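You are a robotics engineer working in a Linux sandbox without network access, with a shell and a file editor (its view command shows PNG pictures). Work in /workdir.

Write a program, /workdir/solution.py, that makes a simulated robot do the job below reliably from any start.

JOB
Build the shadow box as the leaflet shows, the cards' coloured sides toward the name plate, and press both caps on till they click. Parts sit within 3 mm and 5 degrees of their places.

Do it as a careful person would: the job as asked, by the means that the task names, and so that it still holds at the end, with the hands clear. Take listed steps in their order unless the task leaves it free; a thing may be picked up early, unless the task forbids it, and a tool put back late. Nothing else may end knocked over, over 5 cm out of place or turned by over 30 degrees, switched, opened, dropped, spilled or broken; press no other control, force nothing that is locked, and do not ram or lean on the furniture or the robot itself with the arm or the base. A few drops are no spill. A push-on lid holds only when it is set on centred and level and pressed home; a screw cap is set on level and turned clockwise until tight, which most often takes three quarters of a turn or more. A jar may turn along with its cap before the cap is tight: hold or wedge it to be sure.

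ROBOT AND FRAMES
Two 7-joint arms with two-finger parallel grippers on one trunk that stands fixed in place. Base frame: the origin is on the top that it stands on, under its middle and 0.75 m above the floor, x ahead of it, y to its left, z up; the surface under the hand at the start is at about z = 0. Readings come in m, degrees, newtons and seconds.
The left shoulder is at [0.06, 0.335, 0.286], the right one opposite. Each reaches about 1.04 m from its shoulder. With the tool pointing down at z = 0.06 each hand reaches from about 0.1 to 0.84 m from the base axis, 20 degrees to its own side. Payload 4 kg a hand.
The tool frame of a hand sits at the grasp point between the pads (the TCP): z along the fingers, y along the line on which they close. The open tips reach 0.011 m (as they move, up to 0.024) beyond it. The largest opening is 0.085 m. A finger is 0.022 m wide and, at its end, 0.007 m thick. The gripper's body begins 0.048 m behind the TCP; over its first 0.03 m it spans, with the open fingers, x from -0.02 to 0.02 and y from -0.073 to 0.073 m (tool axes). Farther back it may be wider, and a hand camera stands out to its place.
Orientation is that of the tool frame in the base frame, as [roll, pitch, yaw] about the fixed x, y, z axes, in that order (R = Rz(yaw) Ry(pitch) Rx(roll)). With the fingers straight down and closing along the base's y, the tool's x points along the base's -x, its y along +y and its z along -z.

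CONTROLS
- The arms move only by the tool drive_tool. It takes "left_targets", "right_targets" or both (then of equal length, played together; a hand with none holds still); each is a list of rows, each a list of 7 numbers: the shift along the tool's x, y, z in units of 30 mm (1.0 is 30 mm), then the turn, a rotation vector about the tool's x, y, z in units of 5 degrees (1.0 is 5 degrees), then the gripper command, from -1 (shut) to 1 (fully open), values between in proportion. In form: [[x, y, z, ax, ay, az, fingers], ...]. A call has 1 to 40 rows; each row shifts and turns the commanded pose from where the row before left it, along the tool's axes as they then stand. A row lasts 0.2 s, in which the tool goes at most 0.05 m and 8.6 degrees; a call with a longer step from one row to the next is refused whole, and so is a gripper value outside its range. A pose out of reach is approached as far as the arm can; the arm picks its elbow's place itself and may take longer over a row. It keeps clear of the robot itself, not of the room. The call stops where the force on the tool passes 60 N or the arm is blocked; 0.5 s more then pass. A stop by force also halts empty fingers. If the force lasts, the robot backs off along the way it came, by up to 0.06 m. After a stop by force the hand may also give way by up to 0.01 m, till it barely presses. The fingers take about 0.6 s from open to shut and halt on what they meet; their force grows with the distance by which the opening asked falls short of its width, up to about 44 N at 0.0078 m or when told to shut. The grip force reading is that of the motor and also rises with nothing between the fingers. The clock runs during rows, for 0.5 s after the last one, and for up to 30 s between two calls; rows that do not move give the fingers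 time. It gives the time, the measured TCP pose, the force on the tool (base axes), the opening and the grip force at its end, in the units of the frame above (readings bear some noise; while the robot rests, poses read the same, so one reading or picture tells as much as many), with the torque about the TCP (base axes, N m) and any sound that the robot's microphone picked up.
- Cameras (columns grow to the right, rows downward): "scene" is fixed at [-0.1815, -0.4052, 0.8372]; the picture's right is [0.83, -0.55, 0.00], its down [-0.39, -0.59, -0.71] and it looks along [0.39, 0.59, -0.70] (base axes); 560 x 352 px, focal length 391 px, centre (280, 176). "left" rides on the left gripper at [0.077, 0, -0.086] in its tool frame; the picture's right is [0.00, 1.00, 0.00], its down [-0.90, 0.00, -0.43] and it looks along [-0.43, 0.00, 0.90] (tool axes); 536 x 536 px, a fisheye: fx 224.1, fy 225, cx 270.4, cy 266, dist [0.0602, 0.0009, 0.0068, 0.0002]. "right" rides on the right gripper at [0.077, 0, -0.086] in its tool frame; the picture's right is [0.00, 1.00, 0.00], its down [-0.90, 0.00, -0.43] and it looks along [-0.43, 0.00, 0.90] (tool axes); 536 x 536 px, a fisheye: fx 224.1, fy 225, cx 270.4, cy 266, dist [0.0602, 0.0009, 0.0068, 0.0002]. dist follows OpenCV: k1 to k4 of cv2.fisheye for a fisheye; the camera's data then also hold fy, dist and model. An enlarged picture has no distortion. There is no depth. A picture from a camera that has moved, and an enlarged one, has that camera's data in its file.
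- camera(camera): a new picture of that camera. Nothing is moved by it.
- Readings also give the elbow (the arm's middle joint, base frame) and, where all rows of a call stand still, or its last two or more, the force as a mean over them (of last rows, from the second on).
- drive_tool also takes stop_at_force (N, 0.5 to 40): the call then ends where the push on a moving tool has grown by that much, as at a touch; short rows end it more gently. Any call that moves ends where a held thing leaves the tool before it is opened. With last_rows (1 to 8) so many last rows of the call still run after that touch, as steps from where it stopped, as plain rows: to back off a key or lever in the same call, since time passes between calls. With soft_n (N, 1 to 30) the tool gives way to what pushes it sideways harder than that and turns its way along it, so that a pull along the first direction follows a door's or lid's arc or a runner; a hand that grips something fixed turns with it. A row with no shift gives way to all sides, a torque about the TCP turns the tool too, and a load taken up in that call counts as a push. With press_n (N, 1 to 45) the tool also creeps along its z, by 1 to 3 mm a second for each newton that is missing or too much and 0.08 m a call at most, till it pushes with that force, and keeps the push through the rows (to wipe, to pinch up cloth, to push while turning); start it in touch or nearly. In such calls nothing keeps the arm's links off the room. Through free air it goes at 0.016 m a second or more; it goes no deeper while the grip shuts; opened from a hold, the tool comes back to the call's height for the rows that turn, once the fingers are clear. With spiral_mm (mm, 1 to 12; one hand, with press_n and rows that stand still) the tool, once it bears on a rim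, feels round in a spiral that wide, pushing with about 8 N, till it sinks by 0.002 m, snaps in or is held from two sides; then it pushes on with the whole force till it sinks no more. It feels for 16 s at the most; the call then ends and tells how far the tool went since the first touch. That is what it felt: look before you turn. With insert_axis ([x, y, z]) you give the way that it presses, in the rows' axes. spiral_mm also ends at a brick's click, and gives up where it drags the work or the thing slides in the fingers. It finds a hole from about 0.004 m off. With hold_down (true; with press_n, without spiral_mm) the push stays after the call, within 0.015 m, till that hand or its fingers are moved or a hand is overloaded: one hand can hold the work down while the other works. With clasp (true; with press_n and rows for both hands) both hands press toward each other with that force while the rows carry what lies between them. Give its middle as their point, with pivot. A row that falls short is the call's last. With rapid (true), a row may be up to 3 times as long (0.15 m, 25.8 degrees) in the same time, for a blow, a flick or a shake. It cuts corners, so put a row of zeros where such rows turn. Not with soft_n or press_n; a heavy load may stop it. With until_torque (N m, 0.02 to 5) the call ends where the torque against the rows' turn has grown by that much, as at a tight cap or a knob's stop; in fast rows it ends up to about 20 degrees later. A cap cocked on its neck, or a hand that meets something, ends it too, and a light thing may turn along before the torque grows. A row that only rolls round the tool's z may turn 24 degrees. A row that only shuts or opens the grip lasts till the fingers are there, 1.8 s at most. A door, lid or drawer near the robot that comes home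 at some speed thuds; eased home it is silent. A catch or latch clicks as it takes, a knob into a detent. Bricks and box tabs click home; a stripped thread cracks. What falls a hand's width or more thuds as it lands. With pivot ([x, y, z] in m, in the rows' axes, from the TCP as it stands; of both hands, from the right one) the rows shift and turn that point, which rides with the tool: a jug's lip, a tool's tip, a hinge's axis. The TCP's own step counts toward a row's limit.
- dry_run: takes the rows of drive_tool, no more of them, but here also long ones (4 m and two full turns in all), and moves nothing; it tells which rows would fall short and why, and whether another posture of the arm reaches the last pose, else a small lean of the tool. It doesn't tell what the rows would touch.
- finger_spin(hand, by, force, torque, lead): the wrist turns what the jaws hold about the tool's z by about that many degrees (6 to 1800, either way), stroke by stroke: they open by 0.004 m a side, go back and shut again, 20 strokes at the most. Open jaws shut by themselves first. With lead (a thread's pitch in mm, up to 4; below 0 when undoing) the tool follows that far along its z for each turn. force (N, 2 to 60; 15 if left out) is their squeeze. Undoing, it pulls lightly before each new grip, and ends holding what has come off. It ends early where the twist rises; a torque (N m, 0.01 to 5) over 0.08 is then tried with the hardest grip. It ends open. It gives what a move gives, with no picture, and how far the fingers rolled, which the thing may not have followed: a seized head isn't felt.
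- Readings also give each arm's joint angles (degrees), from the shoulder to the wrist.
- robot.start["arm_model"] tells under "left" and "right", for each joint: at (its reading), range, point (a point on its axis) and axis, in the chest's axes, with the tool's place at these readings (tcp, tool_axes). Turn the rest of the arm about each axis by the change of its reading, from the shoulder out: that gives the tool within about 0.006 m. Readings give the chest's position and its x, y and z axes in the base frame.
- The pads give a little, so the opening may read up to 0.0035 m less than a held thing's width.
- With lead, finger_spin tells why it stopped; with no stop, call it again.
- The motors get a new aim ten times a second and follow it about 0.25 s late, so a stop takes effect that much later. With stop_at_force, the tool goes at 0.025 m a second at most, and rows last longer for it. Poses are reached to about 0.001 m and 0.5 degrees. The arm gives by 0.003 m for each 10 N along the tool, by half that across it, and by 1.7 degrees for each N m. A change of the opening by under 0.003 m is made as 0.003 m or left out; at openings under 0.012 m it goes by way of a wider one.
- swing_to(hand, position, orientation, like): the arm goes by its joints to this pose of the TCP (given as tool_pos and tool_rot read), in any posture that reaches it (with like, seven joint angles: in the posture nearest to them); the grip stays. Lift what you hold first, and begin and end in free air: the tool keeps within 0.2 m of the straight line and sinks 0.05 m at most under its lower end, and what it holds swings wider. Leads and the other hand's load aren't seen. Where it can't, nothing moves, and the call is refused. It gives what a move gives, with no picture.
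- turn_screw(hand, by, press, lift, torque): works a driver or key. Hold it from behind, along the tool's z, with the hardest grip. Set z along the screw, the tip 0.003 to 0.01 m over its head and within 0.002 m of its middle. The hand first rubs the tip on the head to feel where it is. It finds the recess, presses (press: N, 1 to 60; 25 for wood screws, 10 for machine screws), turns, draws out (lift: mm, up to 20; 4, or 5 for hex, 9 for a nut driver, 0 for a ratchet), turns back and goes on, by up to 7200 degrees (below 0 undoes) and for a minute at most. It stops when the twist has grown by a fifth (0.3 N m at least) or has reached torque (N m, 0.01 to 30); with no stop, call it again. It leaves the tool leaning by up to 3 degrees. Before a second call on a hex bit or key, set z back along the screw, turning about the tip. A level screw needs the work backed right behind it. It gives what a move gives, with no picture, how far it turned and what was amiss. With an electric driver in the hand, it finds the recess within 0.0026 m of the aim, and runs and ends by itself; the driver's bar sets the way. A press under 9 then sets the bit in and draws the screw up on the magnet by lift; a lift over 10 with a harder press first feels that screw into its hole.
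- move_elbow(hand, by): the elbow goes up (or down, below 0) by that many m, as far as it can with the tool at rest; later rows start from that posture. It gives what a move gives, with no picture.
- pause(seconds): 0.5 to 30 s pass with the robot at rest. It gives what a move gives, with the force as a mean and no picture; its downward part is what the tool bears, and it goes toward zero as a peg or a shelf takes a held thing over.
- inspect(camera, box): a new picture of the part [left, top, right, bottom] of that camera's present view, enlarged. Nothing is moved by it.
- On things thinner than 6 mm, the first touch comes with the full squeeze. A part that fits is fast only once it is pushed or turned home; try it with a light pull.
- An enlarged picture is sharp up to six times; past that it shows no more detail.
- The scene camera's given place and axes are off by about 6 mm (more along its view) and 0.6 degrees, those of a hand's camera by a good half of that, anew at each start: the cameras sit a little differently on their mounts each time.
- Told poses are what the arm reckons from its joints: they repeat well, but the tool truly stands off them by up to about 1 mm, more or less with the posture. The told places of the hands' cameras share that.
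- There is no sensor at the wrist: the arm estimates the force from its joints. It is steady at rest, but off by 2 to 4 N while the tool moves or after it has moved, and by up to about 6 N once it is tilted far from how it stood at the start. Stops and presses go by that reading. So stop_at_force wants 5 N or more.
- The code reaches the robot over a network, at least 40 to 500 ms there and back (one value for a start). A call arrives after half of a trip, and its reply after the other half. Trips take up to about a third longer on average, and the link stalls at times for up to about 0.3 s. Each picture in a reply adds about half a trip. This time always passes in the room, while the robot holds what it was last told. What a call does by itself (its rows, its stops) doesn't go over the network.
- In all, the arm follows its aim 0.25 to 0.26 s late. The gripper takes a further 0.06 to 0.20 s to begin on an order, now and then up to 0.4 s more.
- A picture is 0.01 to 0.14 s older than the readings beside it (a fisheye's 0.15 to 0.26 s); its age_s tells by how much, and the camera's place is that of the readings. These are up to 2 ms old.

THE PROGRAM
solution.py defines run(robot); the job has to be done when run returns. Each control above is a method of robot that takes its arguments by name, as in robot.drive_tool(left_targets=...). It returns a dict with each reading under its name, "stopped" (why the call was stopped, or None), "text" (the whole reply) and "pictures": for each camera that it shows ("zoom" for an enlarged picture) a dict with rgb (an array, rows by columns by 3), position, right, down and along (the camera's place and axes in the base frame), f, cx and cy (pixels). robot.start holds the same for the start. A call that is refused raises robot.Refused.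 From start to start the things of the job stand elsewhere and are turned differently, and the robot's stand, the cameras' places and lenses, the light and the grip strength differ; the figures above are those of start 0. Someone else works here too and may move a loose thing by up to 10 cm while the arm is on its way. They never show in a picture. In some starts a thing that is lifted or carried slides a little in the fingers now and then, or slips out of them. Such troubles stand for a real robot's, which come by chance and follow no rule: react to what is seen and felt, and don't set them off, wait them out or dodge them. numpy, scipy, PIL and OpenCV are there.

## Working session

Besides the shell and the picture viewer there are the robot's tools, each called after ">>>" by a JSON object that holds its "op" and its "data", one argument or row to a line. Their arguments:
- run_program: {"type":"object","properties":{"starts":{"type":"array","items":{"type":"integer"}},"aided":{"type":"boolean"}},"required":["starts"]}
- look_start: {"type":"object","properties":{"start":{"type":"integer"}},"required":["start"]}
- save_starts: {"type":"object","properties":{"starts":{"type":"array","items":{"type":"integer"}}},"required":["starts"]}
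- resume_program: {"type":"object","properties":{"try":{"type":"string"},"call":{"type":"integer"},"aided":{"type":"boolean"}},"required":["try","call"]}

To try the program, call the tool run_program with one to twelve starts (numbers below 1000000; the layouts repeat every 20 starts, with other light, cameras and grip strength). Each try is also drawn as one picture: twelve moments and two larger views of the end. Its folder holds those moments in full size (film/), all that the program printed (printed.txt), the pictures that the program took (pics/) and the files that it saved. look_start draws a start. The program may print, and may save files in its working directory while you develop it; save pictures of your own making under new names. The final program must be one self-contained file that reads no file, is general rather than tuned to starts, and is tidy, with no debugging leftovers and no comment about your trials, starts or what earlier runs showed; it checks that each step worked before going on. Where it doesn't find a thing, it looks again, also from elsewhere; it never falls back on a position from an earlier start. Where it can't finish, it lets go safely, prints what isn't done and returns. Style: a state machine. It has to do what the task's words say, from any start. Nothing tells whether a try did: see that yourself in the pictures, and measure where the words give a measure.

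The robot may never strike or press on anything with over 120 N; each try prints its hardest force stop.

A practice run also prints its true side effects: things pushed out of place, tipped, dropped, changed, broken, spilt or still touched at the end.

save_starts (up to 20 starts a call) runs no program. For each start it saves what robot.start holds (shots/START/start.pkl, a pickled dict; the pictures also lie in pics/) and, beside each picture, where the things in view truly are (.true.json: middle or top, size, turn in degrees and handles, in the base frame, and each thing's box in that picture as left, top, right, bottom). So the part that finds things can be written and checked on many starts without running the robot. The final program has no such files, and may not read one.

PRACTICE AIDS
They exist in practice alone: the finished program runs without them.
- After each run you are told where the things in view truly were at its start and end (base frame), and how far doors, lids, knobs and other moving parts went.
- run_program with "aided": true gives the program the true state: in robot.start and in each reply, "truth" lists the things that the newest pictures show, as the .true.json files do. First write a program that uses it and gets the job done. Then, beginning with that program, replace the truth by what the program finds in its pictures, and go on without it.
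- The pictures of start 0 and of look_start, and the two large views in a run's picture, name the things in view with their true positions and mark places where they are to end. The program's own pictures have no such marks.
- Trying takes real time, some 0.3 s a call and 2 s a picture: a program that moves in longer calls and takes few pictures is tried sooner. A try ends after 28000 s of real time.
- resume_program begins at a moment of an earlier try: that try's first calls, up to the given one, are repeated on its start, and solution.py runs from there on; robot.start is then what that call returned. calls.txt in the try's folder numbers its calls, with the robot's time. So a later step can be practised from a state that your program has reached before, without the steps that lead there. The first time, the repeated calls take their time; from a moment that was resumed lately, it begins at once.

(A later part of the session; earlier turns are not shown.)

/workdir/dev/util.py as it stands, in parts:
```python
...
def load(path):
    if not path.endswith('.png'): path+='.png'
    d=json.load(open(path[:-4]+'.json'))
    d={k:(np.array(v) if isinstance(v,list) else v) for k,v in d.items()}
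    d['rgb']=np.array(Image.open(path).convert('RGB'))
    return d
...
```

```bash
cd /workdir && cat src/50_arm.py src/55_hand.py src/58_plan.py
```

```text
# ------------------------------------------------------------------ the arms

class Kinematics:
    """The arm as a ball joint, an elbow and a ball joint: good enough to choose postures and grips."""

    SWIVELS = np.radians(np.arange(-75, 76, 15))

    def __init__(self, model, chest):
        back, points, axes = np.eye(4), [], []
        for angle, point, axis in zip(np.radians(model["at"]), model["point"], model["axis"]):
            point, axis = apply(back, point), back[:3, :3] @ axis
            points.append(point)
            axes.append(axis)
            back = shift(*point) @ turn(unit(axis), -angle) @ shift(*-point) @ back
        tool = back @ pose(np.transpose(model["tool_axes"]), model["tcp"])
        self.signs = np.array([np.sign(axis[1 if i % 2 else 2]) for i, axis in enumerate(axes)])
        self.upright = tool[:3, :3]
        self.shoulder = chest + [points[0][0], points[0][1], points[1][2]]
        self.upper, self.fore, self.hand = np.diff([points[1][2], points[3][2], points[5][2], tool[2, 3]])
        self.limits = np.radians(model["range"])

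    def wrist(self, T):
        return T[:3, 3] - self.hand * T[:3, 2]

    def postures(self, T):
        """Joint angles and elbow places that reach T with the elbow up, one for each swivel."""
        line = self.wrist(T) - self.shoulder
        span = np.linalg.norm(line)
        if not abs(self.upper - self.fore) < span < self.upper + self.fore:
            return np.zeros((0, 7)), np.zeros((0, 3))
        line = line / span
        along = (self.upper ** 2 - self.fore ** 2 + span ** 2) / (2 * span)
        up = unit(Z - line * line[2])
        out = np.outer(np.cos(self.SWIVELS), up) + np.outer(np.sin(self.SWIVELS), np.cross(line, up))
        upper = along * line + np.sqrt(self.upper ** 2 - along ** 2) * out
        fore = unit(line * span - upper)
        hinge = unit(np.cross(upper, fore))
        shoulder = np.stack([np.cross(hinge, unit(upper)), hinge, unit(upper)], -1)
        forearm = np.stack([np.cross(hinge, fore), hinge, fore], -1)
        bend = np.arccos(np.sum(unit(upper) * fore, -1))
        first = self.euler(shoulder, lambda a: np.abs(a[:, 2]))
        last = self.euler(forearm.transpose(0, 2, 1) @ T[:3, :3] @ self.upright.T, lambda a: np.abs(a[:, 0]))
        return np.column_stack([first, bend, last]) * self.signs, self.shoulder + upper

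    @staticmethod
    def euler(R, strain):
        """Of the two z-y-z angle sets of each rotation, the one of less strain."""
        a = np.column_stack([np.arctan2(R[:, 1, 2], R[:, 0, 2]), np.arccos(np.clip(R[:, 2, 2], -1, 1)),
                             np.arctan2(R[:, 2, 1], -R[:, 2, 0])])
        b = wrap(a * [1, -1, 1] + [np.pi, 0, np.pi])
        return np.where((strain(a) <= strain(b))[:, None], a, b)

    def base_balls(self):
        return np.array([[*self.shoulder[:2], z, 0.05] for z in np.linspace(0.03, self.shoulder[2] + 0.03, 7)])

    def arm_balls(self, T, elbows):
        """Balls (x, y, z, radius) that cover the arm from the upper arm on, one set for each elbow place."""
        elbows, wrist = elbows[:, None], self.wrist(T)
        centres = np.concatenate([self.shoulder + (elbows - self.shoulder) * np.linspace(0.2, 1, 6)[:, None],
                                  elbows + (wrist - elbows) * np.linspace(0.2, 1, 5)[:, None]], 1)
        return np.concatenate([centres, np.full(centres.shape[:2] + (1,), 0.048)], -1)


CAMERA_PLACE = (0.077, 0, -0.086)
HAND_BALLS = np.array([[0, 0, -0.25, 0.045], [0, 0, -0.19, 0.045], [0, 0, -0.13, 0.045], [0.05, 0, -0.16, 0.04],
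                       [0, 0.035, -0.075, 0.035], [0, -0.035, -0.075, 0.035], [*CAMERA_PLACE, 0.025], [0, 0, -0.02, 0.022]])
MAST_BALLS = np.array([[0, 0, z, 0.06 if z < 0.15 else 0.035] for z in np.arange(0.03, 0.9, 0.05)])


def hand_balls(T, load=()):
    """Balls that cover the hand, and the points (in the tool's axes) of what it carries, which need less room."""
    balls = np.vstack([HAND_BALLS] + [[*point, -0.01] for point in load])
    return np.c_[apply(T, balls[:, :3]), balls[:, 3]]


def clearance(balls, others):
    """The least distance between the surfaces of two sets of balls."""
    distance = np.linalg.norm(balls[..., :, None, :3] - others[:, :3], axis=-1)
    return (distance - balls[..., :, None, 3] - others[:, 3]).min((-1, -2))


class Trouble(Exception):
    """A step didn't work; the state machine decides what to try next."""


class Hand:
    """One arm with its gripper and its camera."""

    FULL_OPENING = 0.085
    HIGH = 0.34

    def __init__(self, robot, side, readings, room):
        self.robot, self.side, self.readings, self.room = robot, side, readings, room
        self.kinematics = Kinematics(robot.start["arm_model"][side], np.array(robot.start["chest position"]))
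        self.lens = View(robot.start["pictures"][side])
        self.camera = self.told_camera = inv(self.tool) @ self.lens.pose
        self.calibrated = False
        self.aim = self.tool
        self.opening = self.FULL_OPENING
        self.other = None
        self.heard = ""

    # Readings

    def reading(self, name):
        return np.array(self.readings[f"{self.side}_{name}"])

    @property
    def tool(self):
        rotation = Rotation.from_euler("xyz", self.reading("tool_rot"), degrees=True).as_matrix()
        return pose(rotation, self.reading("tool_pos"))

    @property
    def eye(self):
        return apply(self.tool, self.camera[:3, 3])

    @property
    def gap(self):
        return float(self.reading("finger_gap"))

    # Planning

    def obstacles(self, other_too):
        """What this arm has to keep clear of: the mast, the other arm's base and, if asked, the rest of that arm."""
        other = self.other
        balls = [MAST_BALLS, other.kinematics.base_balls()]
        if other_too:
            balls += [hand_balls(other.tool), other.kinematics.arm_balls(other.tool, other.reading("elbow")[None])[0]]
        return np.vstack(balls)

    def strains(self, T, obstacles, load):
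        """The postures that reach T and how awkward each one is (infinite where it won't do)."""
        arm = self.kinematics
        joints, elbows = arm.postures(T)
        balls = hand_balls(T, load)
        if len(joints) == 0 or not self.room.allows(balls):
            return np.zeros((len(arm.SWIVELS), 7)), np.full(len(arm.SWIVELS), np.inf)
        spare = np.minimum(joints - arm.limits[:, 0], arm.limits[:, 1] - joints) / DEG
        spare[:, 3] = np.minimum(4 + 2 * spare[:, 3], joints[:, 3] / DEG - 20)
        room = np.minimum(clearance(arm.arm_balls(T, elbows), obstacles), clearance(balls, np.vstack([obstacles, arm.base_balls()])))
        strain = arm.SWIVELS ** 2 + np.sum(ramp(spare, 25, 0) ** 2, 1) + ramp(room, 0.06, 0.015) ** 2
        return joints, np.where((spare.min(1) > 4) & (room > 0.022), strain, np.inf)

    def strain(self, poses, obstacles, load=()):
        """How awkward it is to pass through the poses with little swinging of the elbow, and the joints to begin with.

        The load is taken up at the first pose.
        """
        swivels = self.kinematics.SWIVELS
        first, total = self.strains(poses[0], obstacles, ())
        last = first
        for T in poses[1:]:
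            if np.isinf(total).all():
                break
            joints, strain = self.strains(T, obstacles, load)
            steps = total + 8 * np.subtract.outer(swivels, swivels) ** 2
            steps[np.abs(np.subtract.outer(joints[:, 6], last[:, 6])) > np.pi / 2] = np.inf
            first, last, total = first[steps.argmin(1)], joints, np.maximum(steps.min(1), strain)
        return total.min(), first[total.argmin()] if np.isfinite(total.min()) else None

    def in_reach(self, poses):
        rows = [self.row(a, b) for a, b in zip([self.aim] + list(poses), poses)]
        return "short" not in self.robot.dry_run(**{self.side + "_targets": rows})["text"]

    def gate(self, T):
        """A high pose near T, well within reach, at which a swing may begin or end."""
        T = at_height(T, max(T[2, 3], self.HIGH))
        x, y, z = self.kinematics.wrist(T) - self.kinematics.shoulder
        out = np.hypot(x, y)
        wanted = np.clip(out, 0.2, np.sqrt(max(0.66 ** 2 - z ** 2, 0.05)))
        return shift(x * (wanted / out - 1), y * (wanted / out - 1)) @ T

    def vantages(self, target, distance, sight=-Z, spread=25 * DEG, other_too=True):
        """Tool poses from which the camera sees `target` from about that far along about `sight`, the best first."""
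        obstacles, line = self.obstacles(other_too), np.array([-np.sin(12 * DEG), 0, np.cos(12 * DEG)])
        found = []
        for heading in np.arange(0, 360, 20) * DEG:
            for pitch in np.arange(-60, 61, 12) * DEG:
                T = turn(Z, heading) @ turn(Y, pitch) @ FINGERS_DOWN
                off = np.arccos(np.clip(T[:3, :3] @ line @ unit(sight), -1, 1))
                if off <= spread:
                    T[:3, 3] = target - T[:3, :3] @ (self.camera[:3, 3] + distance * line)
                    strain = self.strain([T], obstacles)[0] if T[2, 3] > self.room.PARTS_TOP + 0.03 else np.inf
                    if np.isfinite(strain):
                        found.append((strain + 3 * off ** 2 + 0.3 * pitch ** 2 + 0.15 * apart(self.aim, T)[1], len(found), T))
        return [T for _, _, T in sorted(found)]

    # Moving

    def row(self, start, goal):
        v = untwist(inv(start) @ goal)
        return [float(n) for n in (*v[:3] / 0.03, *v[3:] / (5 * DEG), 2 * self.opening / self.FULL_OPENING - 1)]

    def drive(self, poses, **options):
        """Plays one row for each pose. Gives the reason of a stop, or None."""
        for first in range(0, len(poses), 40):
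            part = poses[first:first + 40]
            rows = [self.row(a, b) for a, b in zip([self.aim] + part, part)]
            reply = self.robot.drive_tool(**{self.side + "_targets": rows}, **options)
            self.readings.update(reply)
            self.heard += str(reply.get("heard", ""))
            self.aim = part[-1]
            distance, angle = apart(self.aim, self.tool)
            if reply["stopped"] or distance > 15 * MM or angle > 4 * DEG:
                self.aim = self.tool
                return reply["stopped"] or "fell short"
        return None

    def move(self, *goals, speed=0.2, rest=1, **options):
        """Goes through the poses in straight lines. Gives the reason of a stop, or None."""
        poses = []
        for start, goal in zip((self.aim,) + goals, goals):
            poses += between(start, goal, 0.2 * speed, 8 * DEG)
        return self.drive(poses + [goals[-1]] * rest, **options)

    def go(self, *goals, **options):
        stop = self.move(*goals, **options)
        if stop:
            raise Trouble(f"the {self.side} hand was stopped: {stop}")

    def settle(self, goal, points):
        """Goes to a pose and corrects it till the points (in the tool's axes) read as being in their places."""
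        for _ in range(4):
            self.go(goal @ inv(self.tool) @ self.aim, speed=0.08)
            if np.abs(apply(goal, points) - apply(self.tool, points))[:, :2].max() < 0.5 * MM:
                break

    def set_opening(self, opening):
        self.opening = opening
        self.drive([self.aim] * 4)

    def press(self, force, lift, **options):
        """Pushes down till that force is reached, takes the push off again and lifts the hand."""
        self.drive([self.aim] * 10, press_n=force, **options)
        note('pressed', self.readings['text'][:300] if options else '', untwist(inv(self.aim) @ self.tool) * S6)
        self.aim = self.tool
        self.move(raised(self.aim, lift + 0.55 * MM * force), speed=0.06)
        note('relieved', untwist(inv(self.aim) @ self.tool) * S6, self.reading('contact_force'))
        self.aim = self.tool

    def rise(self):
        """Takes the hand up, clear of everything on the table."""
        if self.aim[2, 3] < self.HIGH - 0.01:
            self.move(at_height(self.aim, max(self.aim[2, 3], self.room.PARTS_TOP + 0.04)), self.gate(self.aim), rest=0)

    def travel(self, goal, like=None):
        """Takes the empty hand to a pose in free air, with the arm in an easy posture."""
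        obstacles = self.obstacles(True)
        if like is None and apart(self.aim, goal)[0] < 0.2 and min(self.aim[2, 3], goal[2, 3]) > self.room.PARTS_TOP + 0.03:
            way = between(self.aim, goal, 0.05, 30 * DEG)
            if self.strain([self.aim] + way, obstacles)[0] < 1 and self.in_reach(way):
                return self.go(goal)
        self.rise()
        gate = self.gate(goal)
        way = [at_height(goal, max(goal[2, 3], self.room.PARTS_TOP + 0.04)), goal]
        joints = self.strain([gate] + way, obstacles)[1]
        joints = like if joints is None else joints
        if joints is None:
            raise Trouble(f"the {self.side} hand has no way to its goal")
        angles = Rotation.from_matrix(gate[:3, :3]).as_euler("xyz", degrees=True)
        try:
            reply = self.robot.swing_to(hand=self.side, position=gate[:3, 3].tolist(), orientation=angles.tolist(),
                                        like=np.degrees(joints).tolist())
        except self.robot.Refused as refusal:
            raise Trouble(f"the {self.side} arm can't swing there: {refusal}")
        self.readings.update(reply)
        self.aim = gate if apart(gate, self.tool)[0] < 3 * MM else self.tool
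        if apart(self.aim, goal)[0] > MM:
            if not self.in_reach(way):
                raise Trouble(f"the {self.side} hand can't reach its goal")
            self.go(*way)

    def visit(self, poses):
        """Travels to the first of the poses that the arm can get to."""
        for goal in poses[:4]:
            try:
                return self.travel(goal)
            except Trouble:
                continue
        raise Trouble(f"the {self.side} hand finds no place to look from")

    @property
    def parking_place(self):
        x, y, _ = self.kinematics.shoulder
        return np.array([x + 0.2, 2 * y, self.HIGH + 0.02])

    @property
    def parked(self):
        return np.linalg.norm(self.aim[:3, 3] - self.parking_place) < 0.02

    def park(self):
        """Takes the hand out to its own side, away from the other arm's work."""
        if not self.parked:
            places = [flat(*self.parking_place, yaw) @ FINGERS_DOWN for yaw in np.arange(4) * np.pi / 2]
            obstacles = self.obstacles(False)
            self.visit(sorted(places, key=lambda T: self.strain([T], obstacles)[0] + 0.1 * apart(self.aim, T)[1]))

    # Looking

    def look(self, points=None):
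        """A new picture, taken once the arm is at rest: the whole view, or an enlarged one that holds the points."""
        self.readings.update(self.robot.pause(seconds=0.5))
        if points is None:
            picture = self.robot.camera(camera=self.side)["pictures"][self.side]
        else:
            picture = self.robot.inspect(camera=self.side, box=self.box_around(points))["pictures"]["zoom"]
        return View(picture, self.tool @ self.camera, self.tool, self.gap)

    def box_around(self, points):
        """The box in the fisheye picture whose enlargement just holds the points."""
        local = apply(inv(self.tool @ self.camera), points)
        plane = np.clip(local[:, :2] / np.maximum(local[:, 2:], 1e-3), -1.6, 1.6)
        middle, half = (plane.min(0) + plane.max(0)) / 2, max(np.ptp(plane, axis=0).max() / 2, 0.2)
        wanted = np.r_[middle - half, middle + half]
        window = wanted.copy()
        for _ in range(12):
            box = np.clip(self.lens.pixels(np.c_[window.reshape(2, 2), [1, 1]]).ravel(), 0, self.lens.size[0])
            rays = self.lens.directions([(u, v) for u in np.linspace(box[0], box[2], 5) for v in np.linspace(box[1], box[3], 5)])
            shown = rays[:, :2] / np.maximum(rays[:, 2:], 0.2)
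            window += 0.4 * (wanted - np.r_[shown.min(0), shown.max(0)])
        return [int(round(n)) for n in box]


class Room:
    """The space that the hands may use. The leaflet's easel rises beyond the parts, so they keep high out there."""

    PARTS_TOP = 0.145
    EASEL_TOP = 0.27

    def __init__(self):
        self.parts_end = 0.42

    def allows(self, balls):
        beyond = balls[:, 0] + 0.8 * np.abs(balls[:, 3]) - self.parts_end
        floor = np.clip(1.45 * beyond, 0, self.EASEL_TOP)
        return bool(np.all((balls[:, 2] - balls[:, 3] > floor) & (beyond < 0.3)))


# ------------------------------------------------------------------ planning a carry

CARRY_HEIGHT = 0.162


def tips_at(point, heading=0.0, lean=0.0, opening=0.0):
    """The tool's pose that puts the fingertips at a point. The camera stands out toward `heading`; `lean` tips it down."""
    return shift(*point) @ turn(Z, heading) @ turn(Y, lean) @ FINGERS_DOWN @ shift(z=-finger_reach(opening))


class Plan:
    """Which hand takes a part, how it holds it (the tool's pose in the part's axes) and how it carries it.

    `seat` is the part's pose in the frame's axes at the end; it is let go `let_go_height` above that.
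    """

    def __init__(self, hand, part, grip, seat, let_go_height, spin, detour, stand_off):
        self.hand, self.part, self.grip, self.seat, self.let_go_height = hand, part, grip, seat, let_go_height
        self.spin, self.detour, self.stand_off = spin, detour, stand_off
        self.key = hand.side, grip.tobytes(), let_go_height
        self.joints = None

    def over(self, T, up=Z):
        """The part's pose when it is lifted from T till it passes over everything."""
        return shift(*up / up[2] * (CARRY_HEIGHT - apply(T, self.part.corners)[:, 2].min())) @ T

    def hover(self, frame):
        """The part's pose short of its seat, at which the camera sees both it and the frame."""
        target = self.over(frame @ self.seat)
        stand_off = self.stand_off * (1, 0.85, 0.7)[self.part.troubles % 3]
        return shift(*-stand_off * unit((target @ self.grip)[:3, 0] * [1, 1, 0])) @ target

    def way(self, start, goal, back=False):
        """The tool's poses that carry the part from one pose to another, turning it the planned way round."""
        half = -self.spin / 2 if back else self.spin / 2
        spin = half + wrap(yaw_of(goal) - yaw_of(start) - half)
        start, goal = start @ self.grip, goal @ self.grip
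        rest = untwist(inv(turn(Z, spin) @ start) @ goal)[3:]
        distance = apart(start, goal)[0]
        count = int(max(3, (abs(spin) + np.linalg.norm(rest)) / (25 * DEG), distance / 0.07))
        poses = []
        for share in np.linspace(0, 1, count + 1)[1:]:
            T = turn(Z, share * spin) @ start @ turn(rest, share)
            bulge = min(self.detour, distance) * np.sin(np.pi * share)
            T[:3, 3] = (1 - share) * start[:3, 3] + share * goal[:3, 3] + bulge * X
            poses.append(T)
        return poses

    def route(self, frame):
        """All of the tool's poses from the grasp to the release."""
        source, lifted, target = self.part.pose, self.over(self.part.pose, self.part.up), frame @ self.seat
        return ([source @ self.grip, lifted @ self.grip] + self.way(lifted, self.hover(frame)) +
                [self.over(target) @ self.grip, raised(target, self.let_go_height) @ self.grip])


def draft_plans(hand, part, frame):
    """The plans whose two ends the hand reaches, each with the strain there and what it costs besides."""
    obstacles = hand.obstacles(False)
    for cost, grip in part.grips():
        at_source = hand.strain([part.pose @ grip], obstacles)[0]
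        for seat, height in itertools.product(part.seats, part.let_go_heights(grip)) if np.isfinite(at_source) else ():
            at_ends = max(at_source, hand.strain([raised(frame @ seat, height) @ grip], obstacles)[0])
            short = wrap(yaw_of(frame @ seat) - yaw_of(part.pose))
            spins = (short, short - np.copysign(2 * np.pi, short)) if np.isfinite(at_ends) else ()
            for spin, detour, stand_off in itertools.product(spins, (0, 0.08), part.stand_offs):
                extra = 30 * height + 0.03 * abs(spin) + detour + 20 * (part.stand_offs[0] - stand_off) + 0.15 * hand.parked
                yield at_ends, cost + extra, Plan(hand, part, grip, seat, height, spin, detour, stand_off)


def make_plans(hands, part, frame, count=6):
    """The easiest ways to bring a part to a seat, the best first, leaving out those that the arm has refused."""
    drafts, found = [draft for hand in hands for draft in draft_plans(hand, part, frame)], {}
    for at_ends, cost, plan in sorted(drafts, key=lambda draft: draft[0] + draft[1]):
        if sum(total <= at_ends + cost for total, _ in found.values()) >= count:
            break
        to_beat = found.get(plan.key, (np.inf,))[0]
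        if at_ends + cost < to_beat and plan.key not in part.refused:
            load = apply(inv(plan.grip), part.corners)
            strain, plan.joints = plan.hand.strain(plan.route(frame), plan.hand.obstacles(False), load)
            if strain + cost < to_beat:
                found[plan.key] = strain + cost, plan
    return [plan for _, plan in sorted(found.values(), key=lambda entry: entry[0])[:count]]
```

```bash
cd /workdir && ls dev runs && cat dev/t_multi.py dev/t_held2.py dev/mkheld.py dev/util.py dev/debug.py dev/exp4.py dev/build.sh dev/mklib.sh
```

```text
dev:
base.py
build.sh
debug.py
ed.py
exp1.py
exp2.py
exp3.py
exp4.py
exp5.py
exp6.py
geo1.py
geo2.py
geo3.py
geo4.py
geo5.py
lg.py
lg.sh
lib.py
lib_old.py
mkheld.py
mklib.sh
mosaic.py
show.py
smoke.py
t_board.py
t_bright.py
t_cap.py
t_cardplan.py
t_col.py
t_entry.py
t_face.py
t_facing.py
t_ghost.py
t_gold.py
t_gold2.py
t_held.py
t_held2.py
t_heldstat.py
t_marks.py
t_multi.py
t_plan.py
t_reg.py
t_roof.py
t_search.py
t_stand.py
t_survey.py
t_trace.py
t_width.py
util.py

runs:
002_start0
003_start0
004_start0
005_start8
006_start8
007_start2
008_start10
009_start1
009_start9
010_start0
010_start1
010_start2
011_start0
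011_start1
011_start2
011_start3
011_start4
011_start5
012_start0
012_start1
012_start12
012_start8
013_start8
014_start0
014_start1
014_start12
014_start14
014_start19
014_start2
014_start5
014_start8
015_start0
015_start1
015_start12
015_start19
015_start5
015_start8
016_start18
017_start1
017_start11
017_start12
017_start18
017_start19
017_start6
017_start8
017_start9
018_start1
018_start11
018_start12
018_start19
018_start8
018_start9
019_start21
019_start27
019_start28
019_start33
019_start35
019_start36
019_start37
019_start39
020_start40
020_start42
020_start43
020_start44
020_start45
020_start46
020_start49
020_start50
020_start51
020_start52
020_start54
020_start58
021_start49
021_start50
021_start60
021_start61
021_start62
021_start63
021_start67
021_start70
021_start71
021_start73
021_start78
021_start79
022_start61
import sys,pickle,time; sys.path.insert(0,'dev')
from t_width import *
def fits(v,starts):
    p=v.meta['job']['part']; name=p['colour']; front=white_from(name); isin=v.meta['by'][1]=='seen_in'
    guess=v.tool@(pinched(p['held']) if isin else p['held']); corners=corners_from(apply(inv(guess),v.eye))[:2]
    first,slack=(0,(0.5*MM,5*MM,4*DEG)) if isin else (1,(0.5*MM,1.5*MM,5*DEG))
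    def pivot(T):
        way,tcp=(inv(T)@v.tool)[:3,2:].T; return tcp-way*(tcp[2]+7*MM)/way[2]
    out=[]; P=pivot(guess)
    for drop,swing in starts:
        T=guess@shift(*P-drop*MM*Z)@turn(Y,swing*DEG)@shift(*-P)
        T,share=fit_sides(v,T,front)
        for _ in range(2):
            T,found=fit_corners(v,T,corners[first:],slack,pivot(T)); T,share=fit_sides(v,T,front)
        d=untwist(shift(*-P)@inv(guess)@T@shift(*P))*S6
        out.append((d[0],d[2],d[4],share,found.sum()))
    return np.array(out)
if __name__=='__main__':
  k=int(sys.argv[1])
  for d in D[k::2]:
    if d['meta']['by'][1]!='seen_in': continue
    t=time.time(); v=view(d); o=fits(v,[(0,0),(6,0),(12,0),(3,8),(3,-8),(3,16),(3,-16)]); t=time.time()-t
    b=np.argmax(o[:,3]+0.05*o[:,4])
    if abs(o[b,1]-o[0,1])>1.5 or abs(o[b,2]-o[0,2])>0.5 or o[0,3]<0.8:
        print(d['run'],d['i'],d['meta']['job']['part']['colour'],'t %.1f'%t,' | '.join('%.1f %.1f %.2f %d'%tuple(r[1:])+('*' if i==b else '') for i,r in enumerate(o)),flush=True)
import sys,pickle; sys.path.insert(0,'dev')
from util import *; import lib; from lib import *
np.set_printoptions(suppress=True,linewidth=200,precision=2)
class H:
    def __init__(s,v): s.v=v; s.tool=v.tool; s.eye=v.eye
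    def look(s,p=None): return s.v
def replay(v,L=lib):
    p=v.meta['job']['part']; c=L.Card(p['colour']); c.held=p['held']; h=H(v)
    g=v.tool@(L.pinched(c.held) if v.meta['by'][1]=='seen_in' else c.held)
    return g,getattr(c,v.meta['by'][1])(h)
if __name__=='__main__':
    ims=[]; lib.note=print
    for spec in sys.argv[1:]:
        run,idx=spec.split(':'); V=views_of('runs/'+run,lib)
        for i in map(int,idx.split(',')):
            v=V[i]; g,held=replay(v); eye=apply(inv(g),v.eye); print(run,i,'eye',eye*1e3)
            for c in corners_from(eye)[:2]:
                print('   marks',[(round((a-sight_angles(eye,c))*np.linalg.norm(c-eye)*1e3,1),round(w,1)) for a,w in corner_marks(v,g,c)])
            im=cv2.resize(v.image[...,:3],None,fx=2,fy=2,interpolation=cv2.INTER_CUBIC).clip(0,255).astype(np.uint8).copy()
            for T,col,s in((g,(255,0,0),1),(v.tool@held if held is not None else g,(0,255,0),-1)):
                for c in corners_from(eye):
                    p=(v.project(apply(T,[c+s*2*MM*Y,c+s*5*MM*Y]))*2+.5).astype(int); cv2.line(im,tuple(map(int,p[0])),tuple(map(int,p[1])),col,1)
            x=int(np.clip(v.project(apply(g,corners_from(eye)[1]))[0]*2,130,940)); ims.append(im[:,x-130:x+130])
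    save('/tmp/m.png',np.hstack(ims))
import sys,pickle,glob; sys.path.insert(0,'dev')
from util import *; import lib
out=[]
for run in sorted(sum((glob.glob('runs/'+p+'*') for p in sys.argv[1:]),[])):
    try: V=views_of(run,lib)
    except Exception as e: print(run,'skip'); continue
    first=False
    for i,v in enumerate(V):
        by=v.meta.get('by')
        if by and by[0]=='trace' and by[1]=='seen_near': first=True
        if by and by[0]=='measure':
            out.append(dict(run=run[5:],i=i,file=v.file,meta=v.meta,first=first)); first=False
pickle.dump(out,open('/tmp/held.pkl','wb')); print(len(out))
import json,glob,numpy as np,cv2
from PIL import Image
def load(path):
    if not path.endswith('.png'): path+='.png'
    d=json.load(open(path[:-4]+'.json'))
    d={k:(np.array(v) if isinstance(v,list) else v) for k,v in d.items()}
    d['rgb']=np.array(Image.open(path).convert('RGB'))
    return d
def save(path,im): Image.fromarray(np.clip(im,0,255).astype(np.uint8)).save(path)
def bundle(V,Ts,g,free,model,reaches,lib,pose_sigma=None,tol=0.4):
    """joint fit of geometry g[free] (mm) and one pose per view"""
    MM=1e-3; nf=len(free); g=g.copy(); Ts=list(Ts)
    for reach in reaches:
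        M=[]
        for v,T in zip(V,Ts):
            eye=lib.apply(lib.inv(T),v.eye); found,normal,good=lib.find_edges(v,T,model(g,eye),reach*MM); M.append((eye,found,normal,good))
        for it in range(4):
            N=nf+6*len(V); A=np.eye(N)*1e-3; b=np.zeros(N); allr=[]
            for i,(v,T,(eye,found,normal,good)) in enumerate(zip(V,Ts,M)):
                def res(x):
                    gg=g.copy(); gg[free]+=x[:nf]
                    return np.sum((v.project(lib.apply(T@lib.twist(x[nf:]*MM),model(gg,eye)[:,:3]))-found)*normal,-1)[good]
                r=res(np.zeros(nf+6)); J=np.column_stack([(res(e*1e-3)-r)/1e-3 for e in np.eye(nf+6)])
                w=1/(1+(r/(tol*max(1,reach)))**2); idx=np.r_[np.arange(nf),nf+6*i+np.arange(6)]
                A[np.ix_(idx,idx)]+=J.T@(J*w[:,None]); b[idx]+=J.T@(w*r); allr.append(r)
            x=-np.linalg.solve(A,b); g[free]+=x[:nf]; Ts=[T@lib.twist(x[nf+6*i:][:6]*MM) for i,T in enumerate(Ts)]
        print(reach,g.round(2).tolist(),np.median(np.abs(np.concatenate(allr))).round(3))
    return g,Ts
def truths(s):
    things={}
    for c in ['scene','right','left']:
        for t in json.load(open(f'shots/{s}/pics/000_{c}.true.json'))['things']: things[(t['name'],tuple(t['centre']))]=t
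    return list(things.values())
def views_of(run,lib,tag=None):
    import pickle,os
    meta=pickle.load(open(run+'/views.pkl','rb'))
    fs=[f for f in sorted(glob.glob(run+'/pics/*.png')) if not os.path.basename(f).startswith('000_')]
    out=[];j=0
    for m in meta:
        while True:
            f=fs[j]; j+=1; d=json.load(open(f[:-4]+'.json'))
            if np.linalg.norm(np.array(d['position'])-m['pose'][:3,3])<0.015 and ('f' not in m or abs(m['f']-d['f'])<0.2) and not (m['tag']!='over' and 'dist' in d and 'f' not in m): break
        if tag is None or m['tag'].startswith(tag):
            v=lib.View(load(f),m['pose'],m['tool'],m['gap']); v.tag=m['tag']; v.file=f; v.meta=m; out.append(v)
    return out
def overlay(v,pts,scale=2,crop=None):
    im=cv2.resize(v.image[...,:3],None,fx=scale,fy=scale,interpolation=cv2.INTER_CUBIC).clip(0,255).astype(np.uint8).copy()
    for p in v.project(pts): cv2.circle(im,tuple(int(round(x)) for x in np.clip((p+0.5)*scale-0.5,-9,9999)),1,(0,255,0) ,-1)
    return im


# ---- development only
import pickle, time, traceback
S6=np.array([1e3,1e3,1e3,57.3,57.3,57.3])
np.set_printoptions(suppress=True,linewidth=170,precision=2)
VIEWS=[]; TAG=['']; LOG=open('log.txt','w'); JOB=[None]
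def note(*a): print(*a,file=LOG,flush=True)
def thing(r,name): return [t for t in r['truth'] if t['name']==name]
_look=Hand.look
def look(self,points=None):
    before=self.tool; v=_look(self,points); j=JOB[0]; import sys
    VIEWS.append(dict(by=[sys._getframe(k).f_code.co_name for k in (1,2)],crept=untwist(inv(before)@self.tool)*S6,side=self.side,pose=v.pose,tool=v.tool,gap=v.gap,tag=TAG[0],f=v.focal[0],clock=self.readings['clock'],
        job=dict(frame=j.frame,part={k:x for k,x in vars(j.part).items() if k not in('twin','seats','refused')} if j.open_parts else None,seat=j.plan.seat if j.plan else None) if j else None, grip=j.plan.grip if j and j.plan else None))
    VIEWS[-1]=pickle.loads(pickle.dumps(VIEWS[-1]))
    note('   view',len(VIEWS)-1,self.side); pickle.dump(VIEWS,open('views.pkl','wb')); return v
Hand.look=look
def spy(name,show):
    f=globals()[name]
    def g(*a,**k):
        r=f(*a,**k); note('   ',name,*show(r,*a,**k)); return r
    globals()[name]=g
#spy('fit_outline',lambda r,views,outline,start,*a,**k:(getattr(outline,'__name__',''),untwist(inv(start)@r[0])*S6,round(r[1],2)))
spy('search',lambda r,*a,**k:[(round(float(s),2),T[:2,3]*1e3,round(yaw_of(T)/DEG)) for s,T in r])
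spy('solve_mount',lambda r,told,frame,tools,sights:(untwist(inv(told)@r[0])*S6,r[1][:2,3]*1e3,round(yaw_of(r[1])/DEG,2),[untwist(inv(r[1]@shift(z=WALL_TOP))@t@r[0]@s@shift(z=WALL_TOP))*S6 for t,s in zip(tools,sights)] if len(tools)==4 else ''))
spy('make_plans',lambda r,*a:(len(r),[(p.hand.side,untwist(p.grip@FINGERS_DOWN)*S6,round(p.spin/DEG),p.detour,p.stand_off,p.let_go_height) for p in r[:1]]))
_drive=Hand.drive
def drive(self,poses,**o):
    h=self.heard; r=_drive(self,poses,**o)
    if r or o or self.heard[len(h):]: note('    drive',self.side,o,r and r[:90],'F',self.reading('contact_force'),'gap',self.gap,'err',untwist(inv(poses[-1])@self.tool)*S6,self.heard[len(h):])
    return r
Hand.drive=drive
spy('lock_roof',lambda r,*a:(None if r is None else untwist(r)*S6,))
spy('lock_cap',lambda r,*a:(None if r is None else untwist(r)*S6,))
SKIP=0
def step(state):
    job=JOB[0]; TAG[0]=state.__name__; note(TAG[0],job.part.name if job.open_parts else '',job.hands[0].readings['clock'])
def run(robot):
    job=Job(robot); JOB[0]=job
    for c in job.cards[:SKIP]: c.fitted=True
    job.run()
#!/bin/bash
# build.sh [extra files...]: concatenates the sources into solution.py
cd /workdir; cat src/[0-9]*.py "$@" > solution.py
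cd /workdir; (cat src/[0-9]*.py; echo "def note(*a): pass"; echo "S6=np.array([1e3,1e3,1e3,57.3,57.3,57.3])") > dev/lib.py
```

```bash
cd /workdir && ls -la /tmp/held.pkl; cat dev/t_width.py | head -30; cat dev/t_heldstat.py; cat dev/ed.py; cat dev/lg.py; cat dev/show.py; grep -n "card held\|short\|catches" runs/021_start49/log.txt | head -80
```

```text
-rw-r--r-- 1 agent agent 498580 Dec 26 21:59 /tmp/held.pkl
import sys,pickle; sys.path.insert(0,'dev')
from t_held2 import *
D=pickle.load(open('/tmp/held.pkl','rb'))
def view(d):
    m=d['meta']; v=lib.View(load(d['file']),m['pose'],m['tool'],m['gap']); v.meta=m; return v
if __name__=='__main__':
  R=[]
  for d in D:
    if not d['first']: continue
    v=view(d); g,h=replay(v)
    if h is None: continue
    T=v.tool@h; eye=apply(inv(T),v.eye); b,n,f=corners_from(eye); name=d['meta']['job']['part']['colour']
    row=[]
    for a,c in((n+(b-n)*.02,n+(b-n)*.3),(n+(b-n)*.6,n+(b-n)*.98),(n+(f-n)*.01,n+(f-n)*.15)):
        w=[]
        for s in(-1,1,0):
            E=edge(a+s*BACK*Y,c+s*BACK*Y,(s or -1)*Y,ANY_STEP if s else LESS_WHITE,1*MM,0)
            found,normal,scale,good=find_edges(v,T,E,0.4*MM)
            good&=v.shows(apply(T,E[:,:3]))
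            m=np.sum((found-v.project(apply(T,E[:,:3])))*normal,-1)*scale
            w.append(np.median(m[good])*1e3 if good.sum()>5 else np.nan)
        row.append(w[0]+w[1])
    dz=untwist(inv(g)@T)*S6
    R.append(np.r_[row,eye*1e3]); print(d['run'][4:],d['i'],name[:3],'eye',(eye*1e3).round(1),'dw',np.array(row),'z %.1f sw %.1f'%(dz[2],dz[4]))
  R=np.array(R); print(np.nanmedian(R,0),1.48*np.nanmedian(abs(R-np.nanmedian(R,0)),0))
import sys,re,glob,numpy as np
np.set_printoptions(suppress=True,linewidth=200,precision=2)
for pat in sys.argv[1:]:
    A=[];B=[]
    for f in sorted(glob.glob(f'runs/{pat}*/log.txt')):
        st=None; first=False
        for l in open(f):
            if l.startswith('pick '): first=True; name=l.split()[1]
            if l.startswith('    make_plans'): m=re.search(r'array\(\[(.*?)\]',l); grip=np.array(m.group(1).replace(',',' ').split(),float) if m else None
            if l.startswith(('line_up','insert_card')): st=l.split()[0]
            if l.startswith('card held'):
                v=np.array(re.search(r'\[(.*?)\]',l).group(1).split(),float)
                lean=max(abs(grip[3]),abs(grip[4])); 
                if st=='line_up' and first:
                    A.append(np.r_[v,lean]); first=False
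                    if abs(v[2])>1.5 or abs(v[4])>1.5: print('  ',f[5:-8],name,v,'lean',round(lean),'x',grip[0])
                elif st=='insert_card': B.append(v)
    A=np.array(A);B=np.array(B)
    print(pat,len(A),'median',np.median(A,0),'mad',1.48*np.median(abs(A-np.median(A,0)),0))
    print('   lowered',np.median(B,0),'mad',1.48*np.median(abs(B-np.median(B,0)),0))
def sub(path,old,new):
    path='/workdir/'+path; s=open(path).read(); assert s.count(old)==1,(path,old,s.count(old)); open(path,'w').write(s.replace(old,new))
def between(path,a,b,new):
    path='/workdir/'+path; s=open(path).read(); i=s.index(a); j=s.index(b,i) if b else len(s); open(path,'w').write(s[:i]+new+s[j:])
import sys,re
L=open(f'/workdir/runs/{sys.argv[1]}/log.txt').read().split('\n'); t0,t1=float(sys.argv[2]),float(sys.argv[3]); t=0; tb=False; out=[]
for l in L:
    if l.startswith('Traceback'): tb=True
    if tb:
        if 'Trouble:' in l and not l.startswith(' '): tb=False; l='!! '+l.split('Trouble:')[1][:90]
        else: continue
    m=re.match(r'^[a-z_]+ [a-z]+( [a-z]+)? ([\d.]+)$',l)
    if m and not l.startswith(('gap','short','press')): t=float(m.group(2))
    if l.startswith('next_part') or not l.strip() or not t0<=t<=t1: continue
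    if l.startswith('    drive') and ' None F' in l and 'snap' not in l and len(sys.argv)<5: continue
    if l.startswith('   view'): out[-1:]=[(out[-1] if out else '')+' v'+l.split()[1]]; continue
    l=re.sub(r'(\.\d\d)\d+',r'\1',l); l=re.sub(r' +',' ',l).replace('the force on the tool changed by as much as was asked','force').replace('array','')
    out.append(l[:200])
print('\n'.join(out))
import sys,pickle,glob,os,json; sys.path.insert(0,'dev')
from util import *; import lib
# show.py run cols size view-indices...
V=views_of('runs/'+sys.argv[1],lib); cols=int(sys.argv[2]); size=int(sys.argv[3])
ims=[cv2.resize(V[int(i)].image[...,:3],(size,size),interpolation=cv2.INTER_AREA) for i in sys.argv[4:]]
while len(ims)%cols: ims.append(ims[0]*0)
save('/tmp/m.png',np.vstack([np.hstack(ims[i:i+cols]) for i in range(0,len(ims),cols)]))
63:card held [-0.04 -0.17  0.94  0.07  0.62  0.13] [ True  True] 1.0 bottom [-1.16  0.07  0.38]
66:short 0.3074315839626113
68:card held [ 0.01 -0.1  -0.02  0.01  0.34  0.19] [ True] 0.9292929292929293 bottom [-0.61  0.1  -0.33]
70:short -0.2928187289670987
90:card held [-0.15  0.47  8.85 -0.28  1.86 -0.16] [ True  True] 0.8756476683937824 bottom [-3.54 -0.26  6.28]
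93:short -0.75708279070065
95:card held [ -0.05  -0.72   0.64   0.67 -10.49   0.  ] [ True] 0.5323383084577115 bottom [17.36  0.39 16.92]
100:    raise Trouble("it catches on the mouth of its slot")
101:<run_path>.Trouble: it catches on the mouth of its slot
109:card held [ 0.   -0.58 -0.23  0.26  0.22 -0.25] [False  True] 0.45689655172413796 bottom [-0.39 -0.47 -0.54]
112:short 15.161617935716201
117:    raise Trouble("it catches on the mouth of its slot")
118:<run_path>.Trouble: it catches on the mouth of its slot
126:card held [-0.   -0.51  0.85  0.19 -0.79 -0.14] [False  True] 0.4482758620689655 bottom [ 1.4  -0.37  1.95]
129:short 13.767071657266413
134:    raise Trouble("it catches on the mouth of its slot")
135:<run_path>.Trouble: it catches on the mouth of its slot
143:card held [ 0.   -0.51 -0.22  0.24  0.2  -0.21] [False  True] 0.46264367816091956 bottom [-0.37 -0.36 -0.51]
146:short 14.262064623378492
151:    raise Trouble("it catches on the mouth of its slot")
152:<run_path>.Trouble: it catches on the mouth of its slot
160:card held [ 0.   -0.58  0.06  0.25 -0.06 -0.18] [False  True] 0.45977011494252873 bottom [ 0.1  -0.37  0.14]
163:short 13.311543554978558
168:    raise Trouble("it catches on the mouth of its slot")
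169:<run_path>.Trouble: it catches on the mouth of its slot
177:card held [ 0.   -0.43  0.03  0.17 -0.03 -0.22] [False  True] 0.45558739255014324 bottom [ 0.05 -0.43  0.08]
180:short 13.442694961202942
185:    raise Trouble("it catches on the mouth of its slot")
186:<run_path>.Trouble: it catches on the mouth of its slot
194:card held [ 0.   -0.49 -0.03  0.23  0.03 -0.24] [False  True] 0.4396551724137931 bottom [-0.05 -0.41 -0.06]
197:short 12.10616207375563
202:    raise Trouble("it catches on the mouth of its slot")
203:<run_path>.Trouble: it catches on the mouth of its slot
211:card held [ 0.   -0.49 -0.    0.19  0.   -0.26] [False  True] 0.4425287356321839 bottom [-0.   -0.53 -0.  ]
214:short 11.515733138763986
219:    raise Trouble("it catches on the mouth of its slot")
220:<run_path>.Trouble: it catches on the mouth of its slot
```

```bash
cd /workdir && sh dev/mklib.sh; python dev/lg.py 021_start49 60 140 | head -60; python - <<'E'
import pickle
D=pickle.load(open('/tmp/held.pkl','rb'))
print([(d['i'],d['meta']['by'][1]) for d in D if d['run']=='021_start49'])
E
```

```text
find_cards blue card 90.6 v10
 search (0.58, ([277.5, 295. ]), 84) (0.56, ([280., 310.]), -96) (0.52, ([315., 300.]), -96) (0.5, ([312.5, 285. ]), 84) (0.5, ([242.5, 302.5]), 84) (0.5, ([275., 275.]), 84) (0.48, ([280., 325.]), 84 v11
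 search (0.6, ([277.5, 295. ]), 84) v12 v13 v14
edge [ 3.39 71.24 0. 0. 0. -0.2 ] [4.16 2.32 4.17 4.17 4.17 1.65 3.46] v15
edge [ 2.77 -107.12 0. 0. 0. -0.2 ] [0.36 6.08 6.12 6.12 6.12 3.76 6.12] v16
edge [ 3.63 107.17 0. 0. 0. 0.14] [4.07 1.48 1.56 0.22 2.51 2.51 2.05] v17
edge [ 3.51 35.85 0. 0. 0. -0.21] [3.36 0.48 2. 3.63 4.61 3.07 2.91] v18
edge [ 2.54 -72.05 0. 0. 0. 0.04] [5. 3.98 3.64 3.86 1.06 2.69 4.13] v19
edge [ 2.54 -36.25 0. 0. 0. -0.03] [5. 4.34 0.28 3.34 5. 5. 3.16] v20
edge [ 3.64 -0.35 0. 0. 0. -0.38] [4.52 4.21 2.22 3.96 4.68 4.68 1.02]
reach blue card 114.0
 make_plans 6 [('left', ([28., 0., 1., -0., 0., 0.]), 100, 0, 0.04, np.float64(0.00))]
pick blue card 127.7 v21
card read [-0. 0.24 0. 0. 0. -0.02] [0.13 4.78 6.6 6.6 6.6 6.6 3.2 ]
card seen [-0.49 0.24 0.1 0. 0.04 -0.02] [ True True]
gap 0.00
[(23, 'seen_in'), (24, 'seen_lowered'), (28, 'seen_in'), (29, 'seen_lowered'), (31, 'seen_in'), (33, 'seen_in'), (35, 'seen_in'), (37, 'seen_in'), (39, 'seen_in'), (41, 'seen_in'), (43, 'seen_in')]
```

```bash
cd /workdir && python dev/show.py 021_start49 4 400 28 29 31 43
```

```text
(no output)
```

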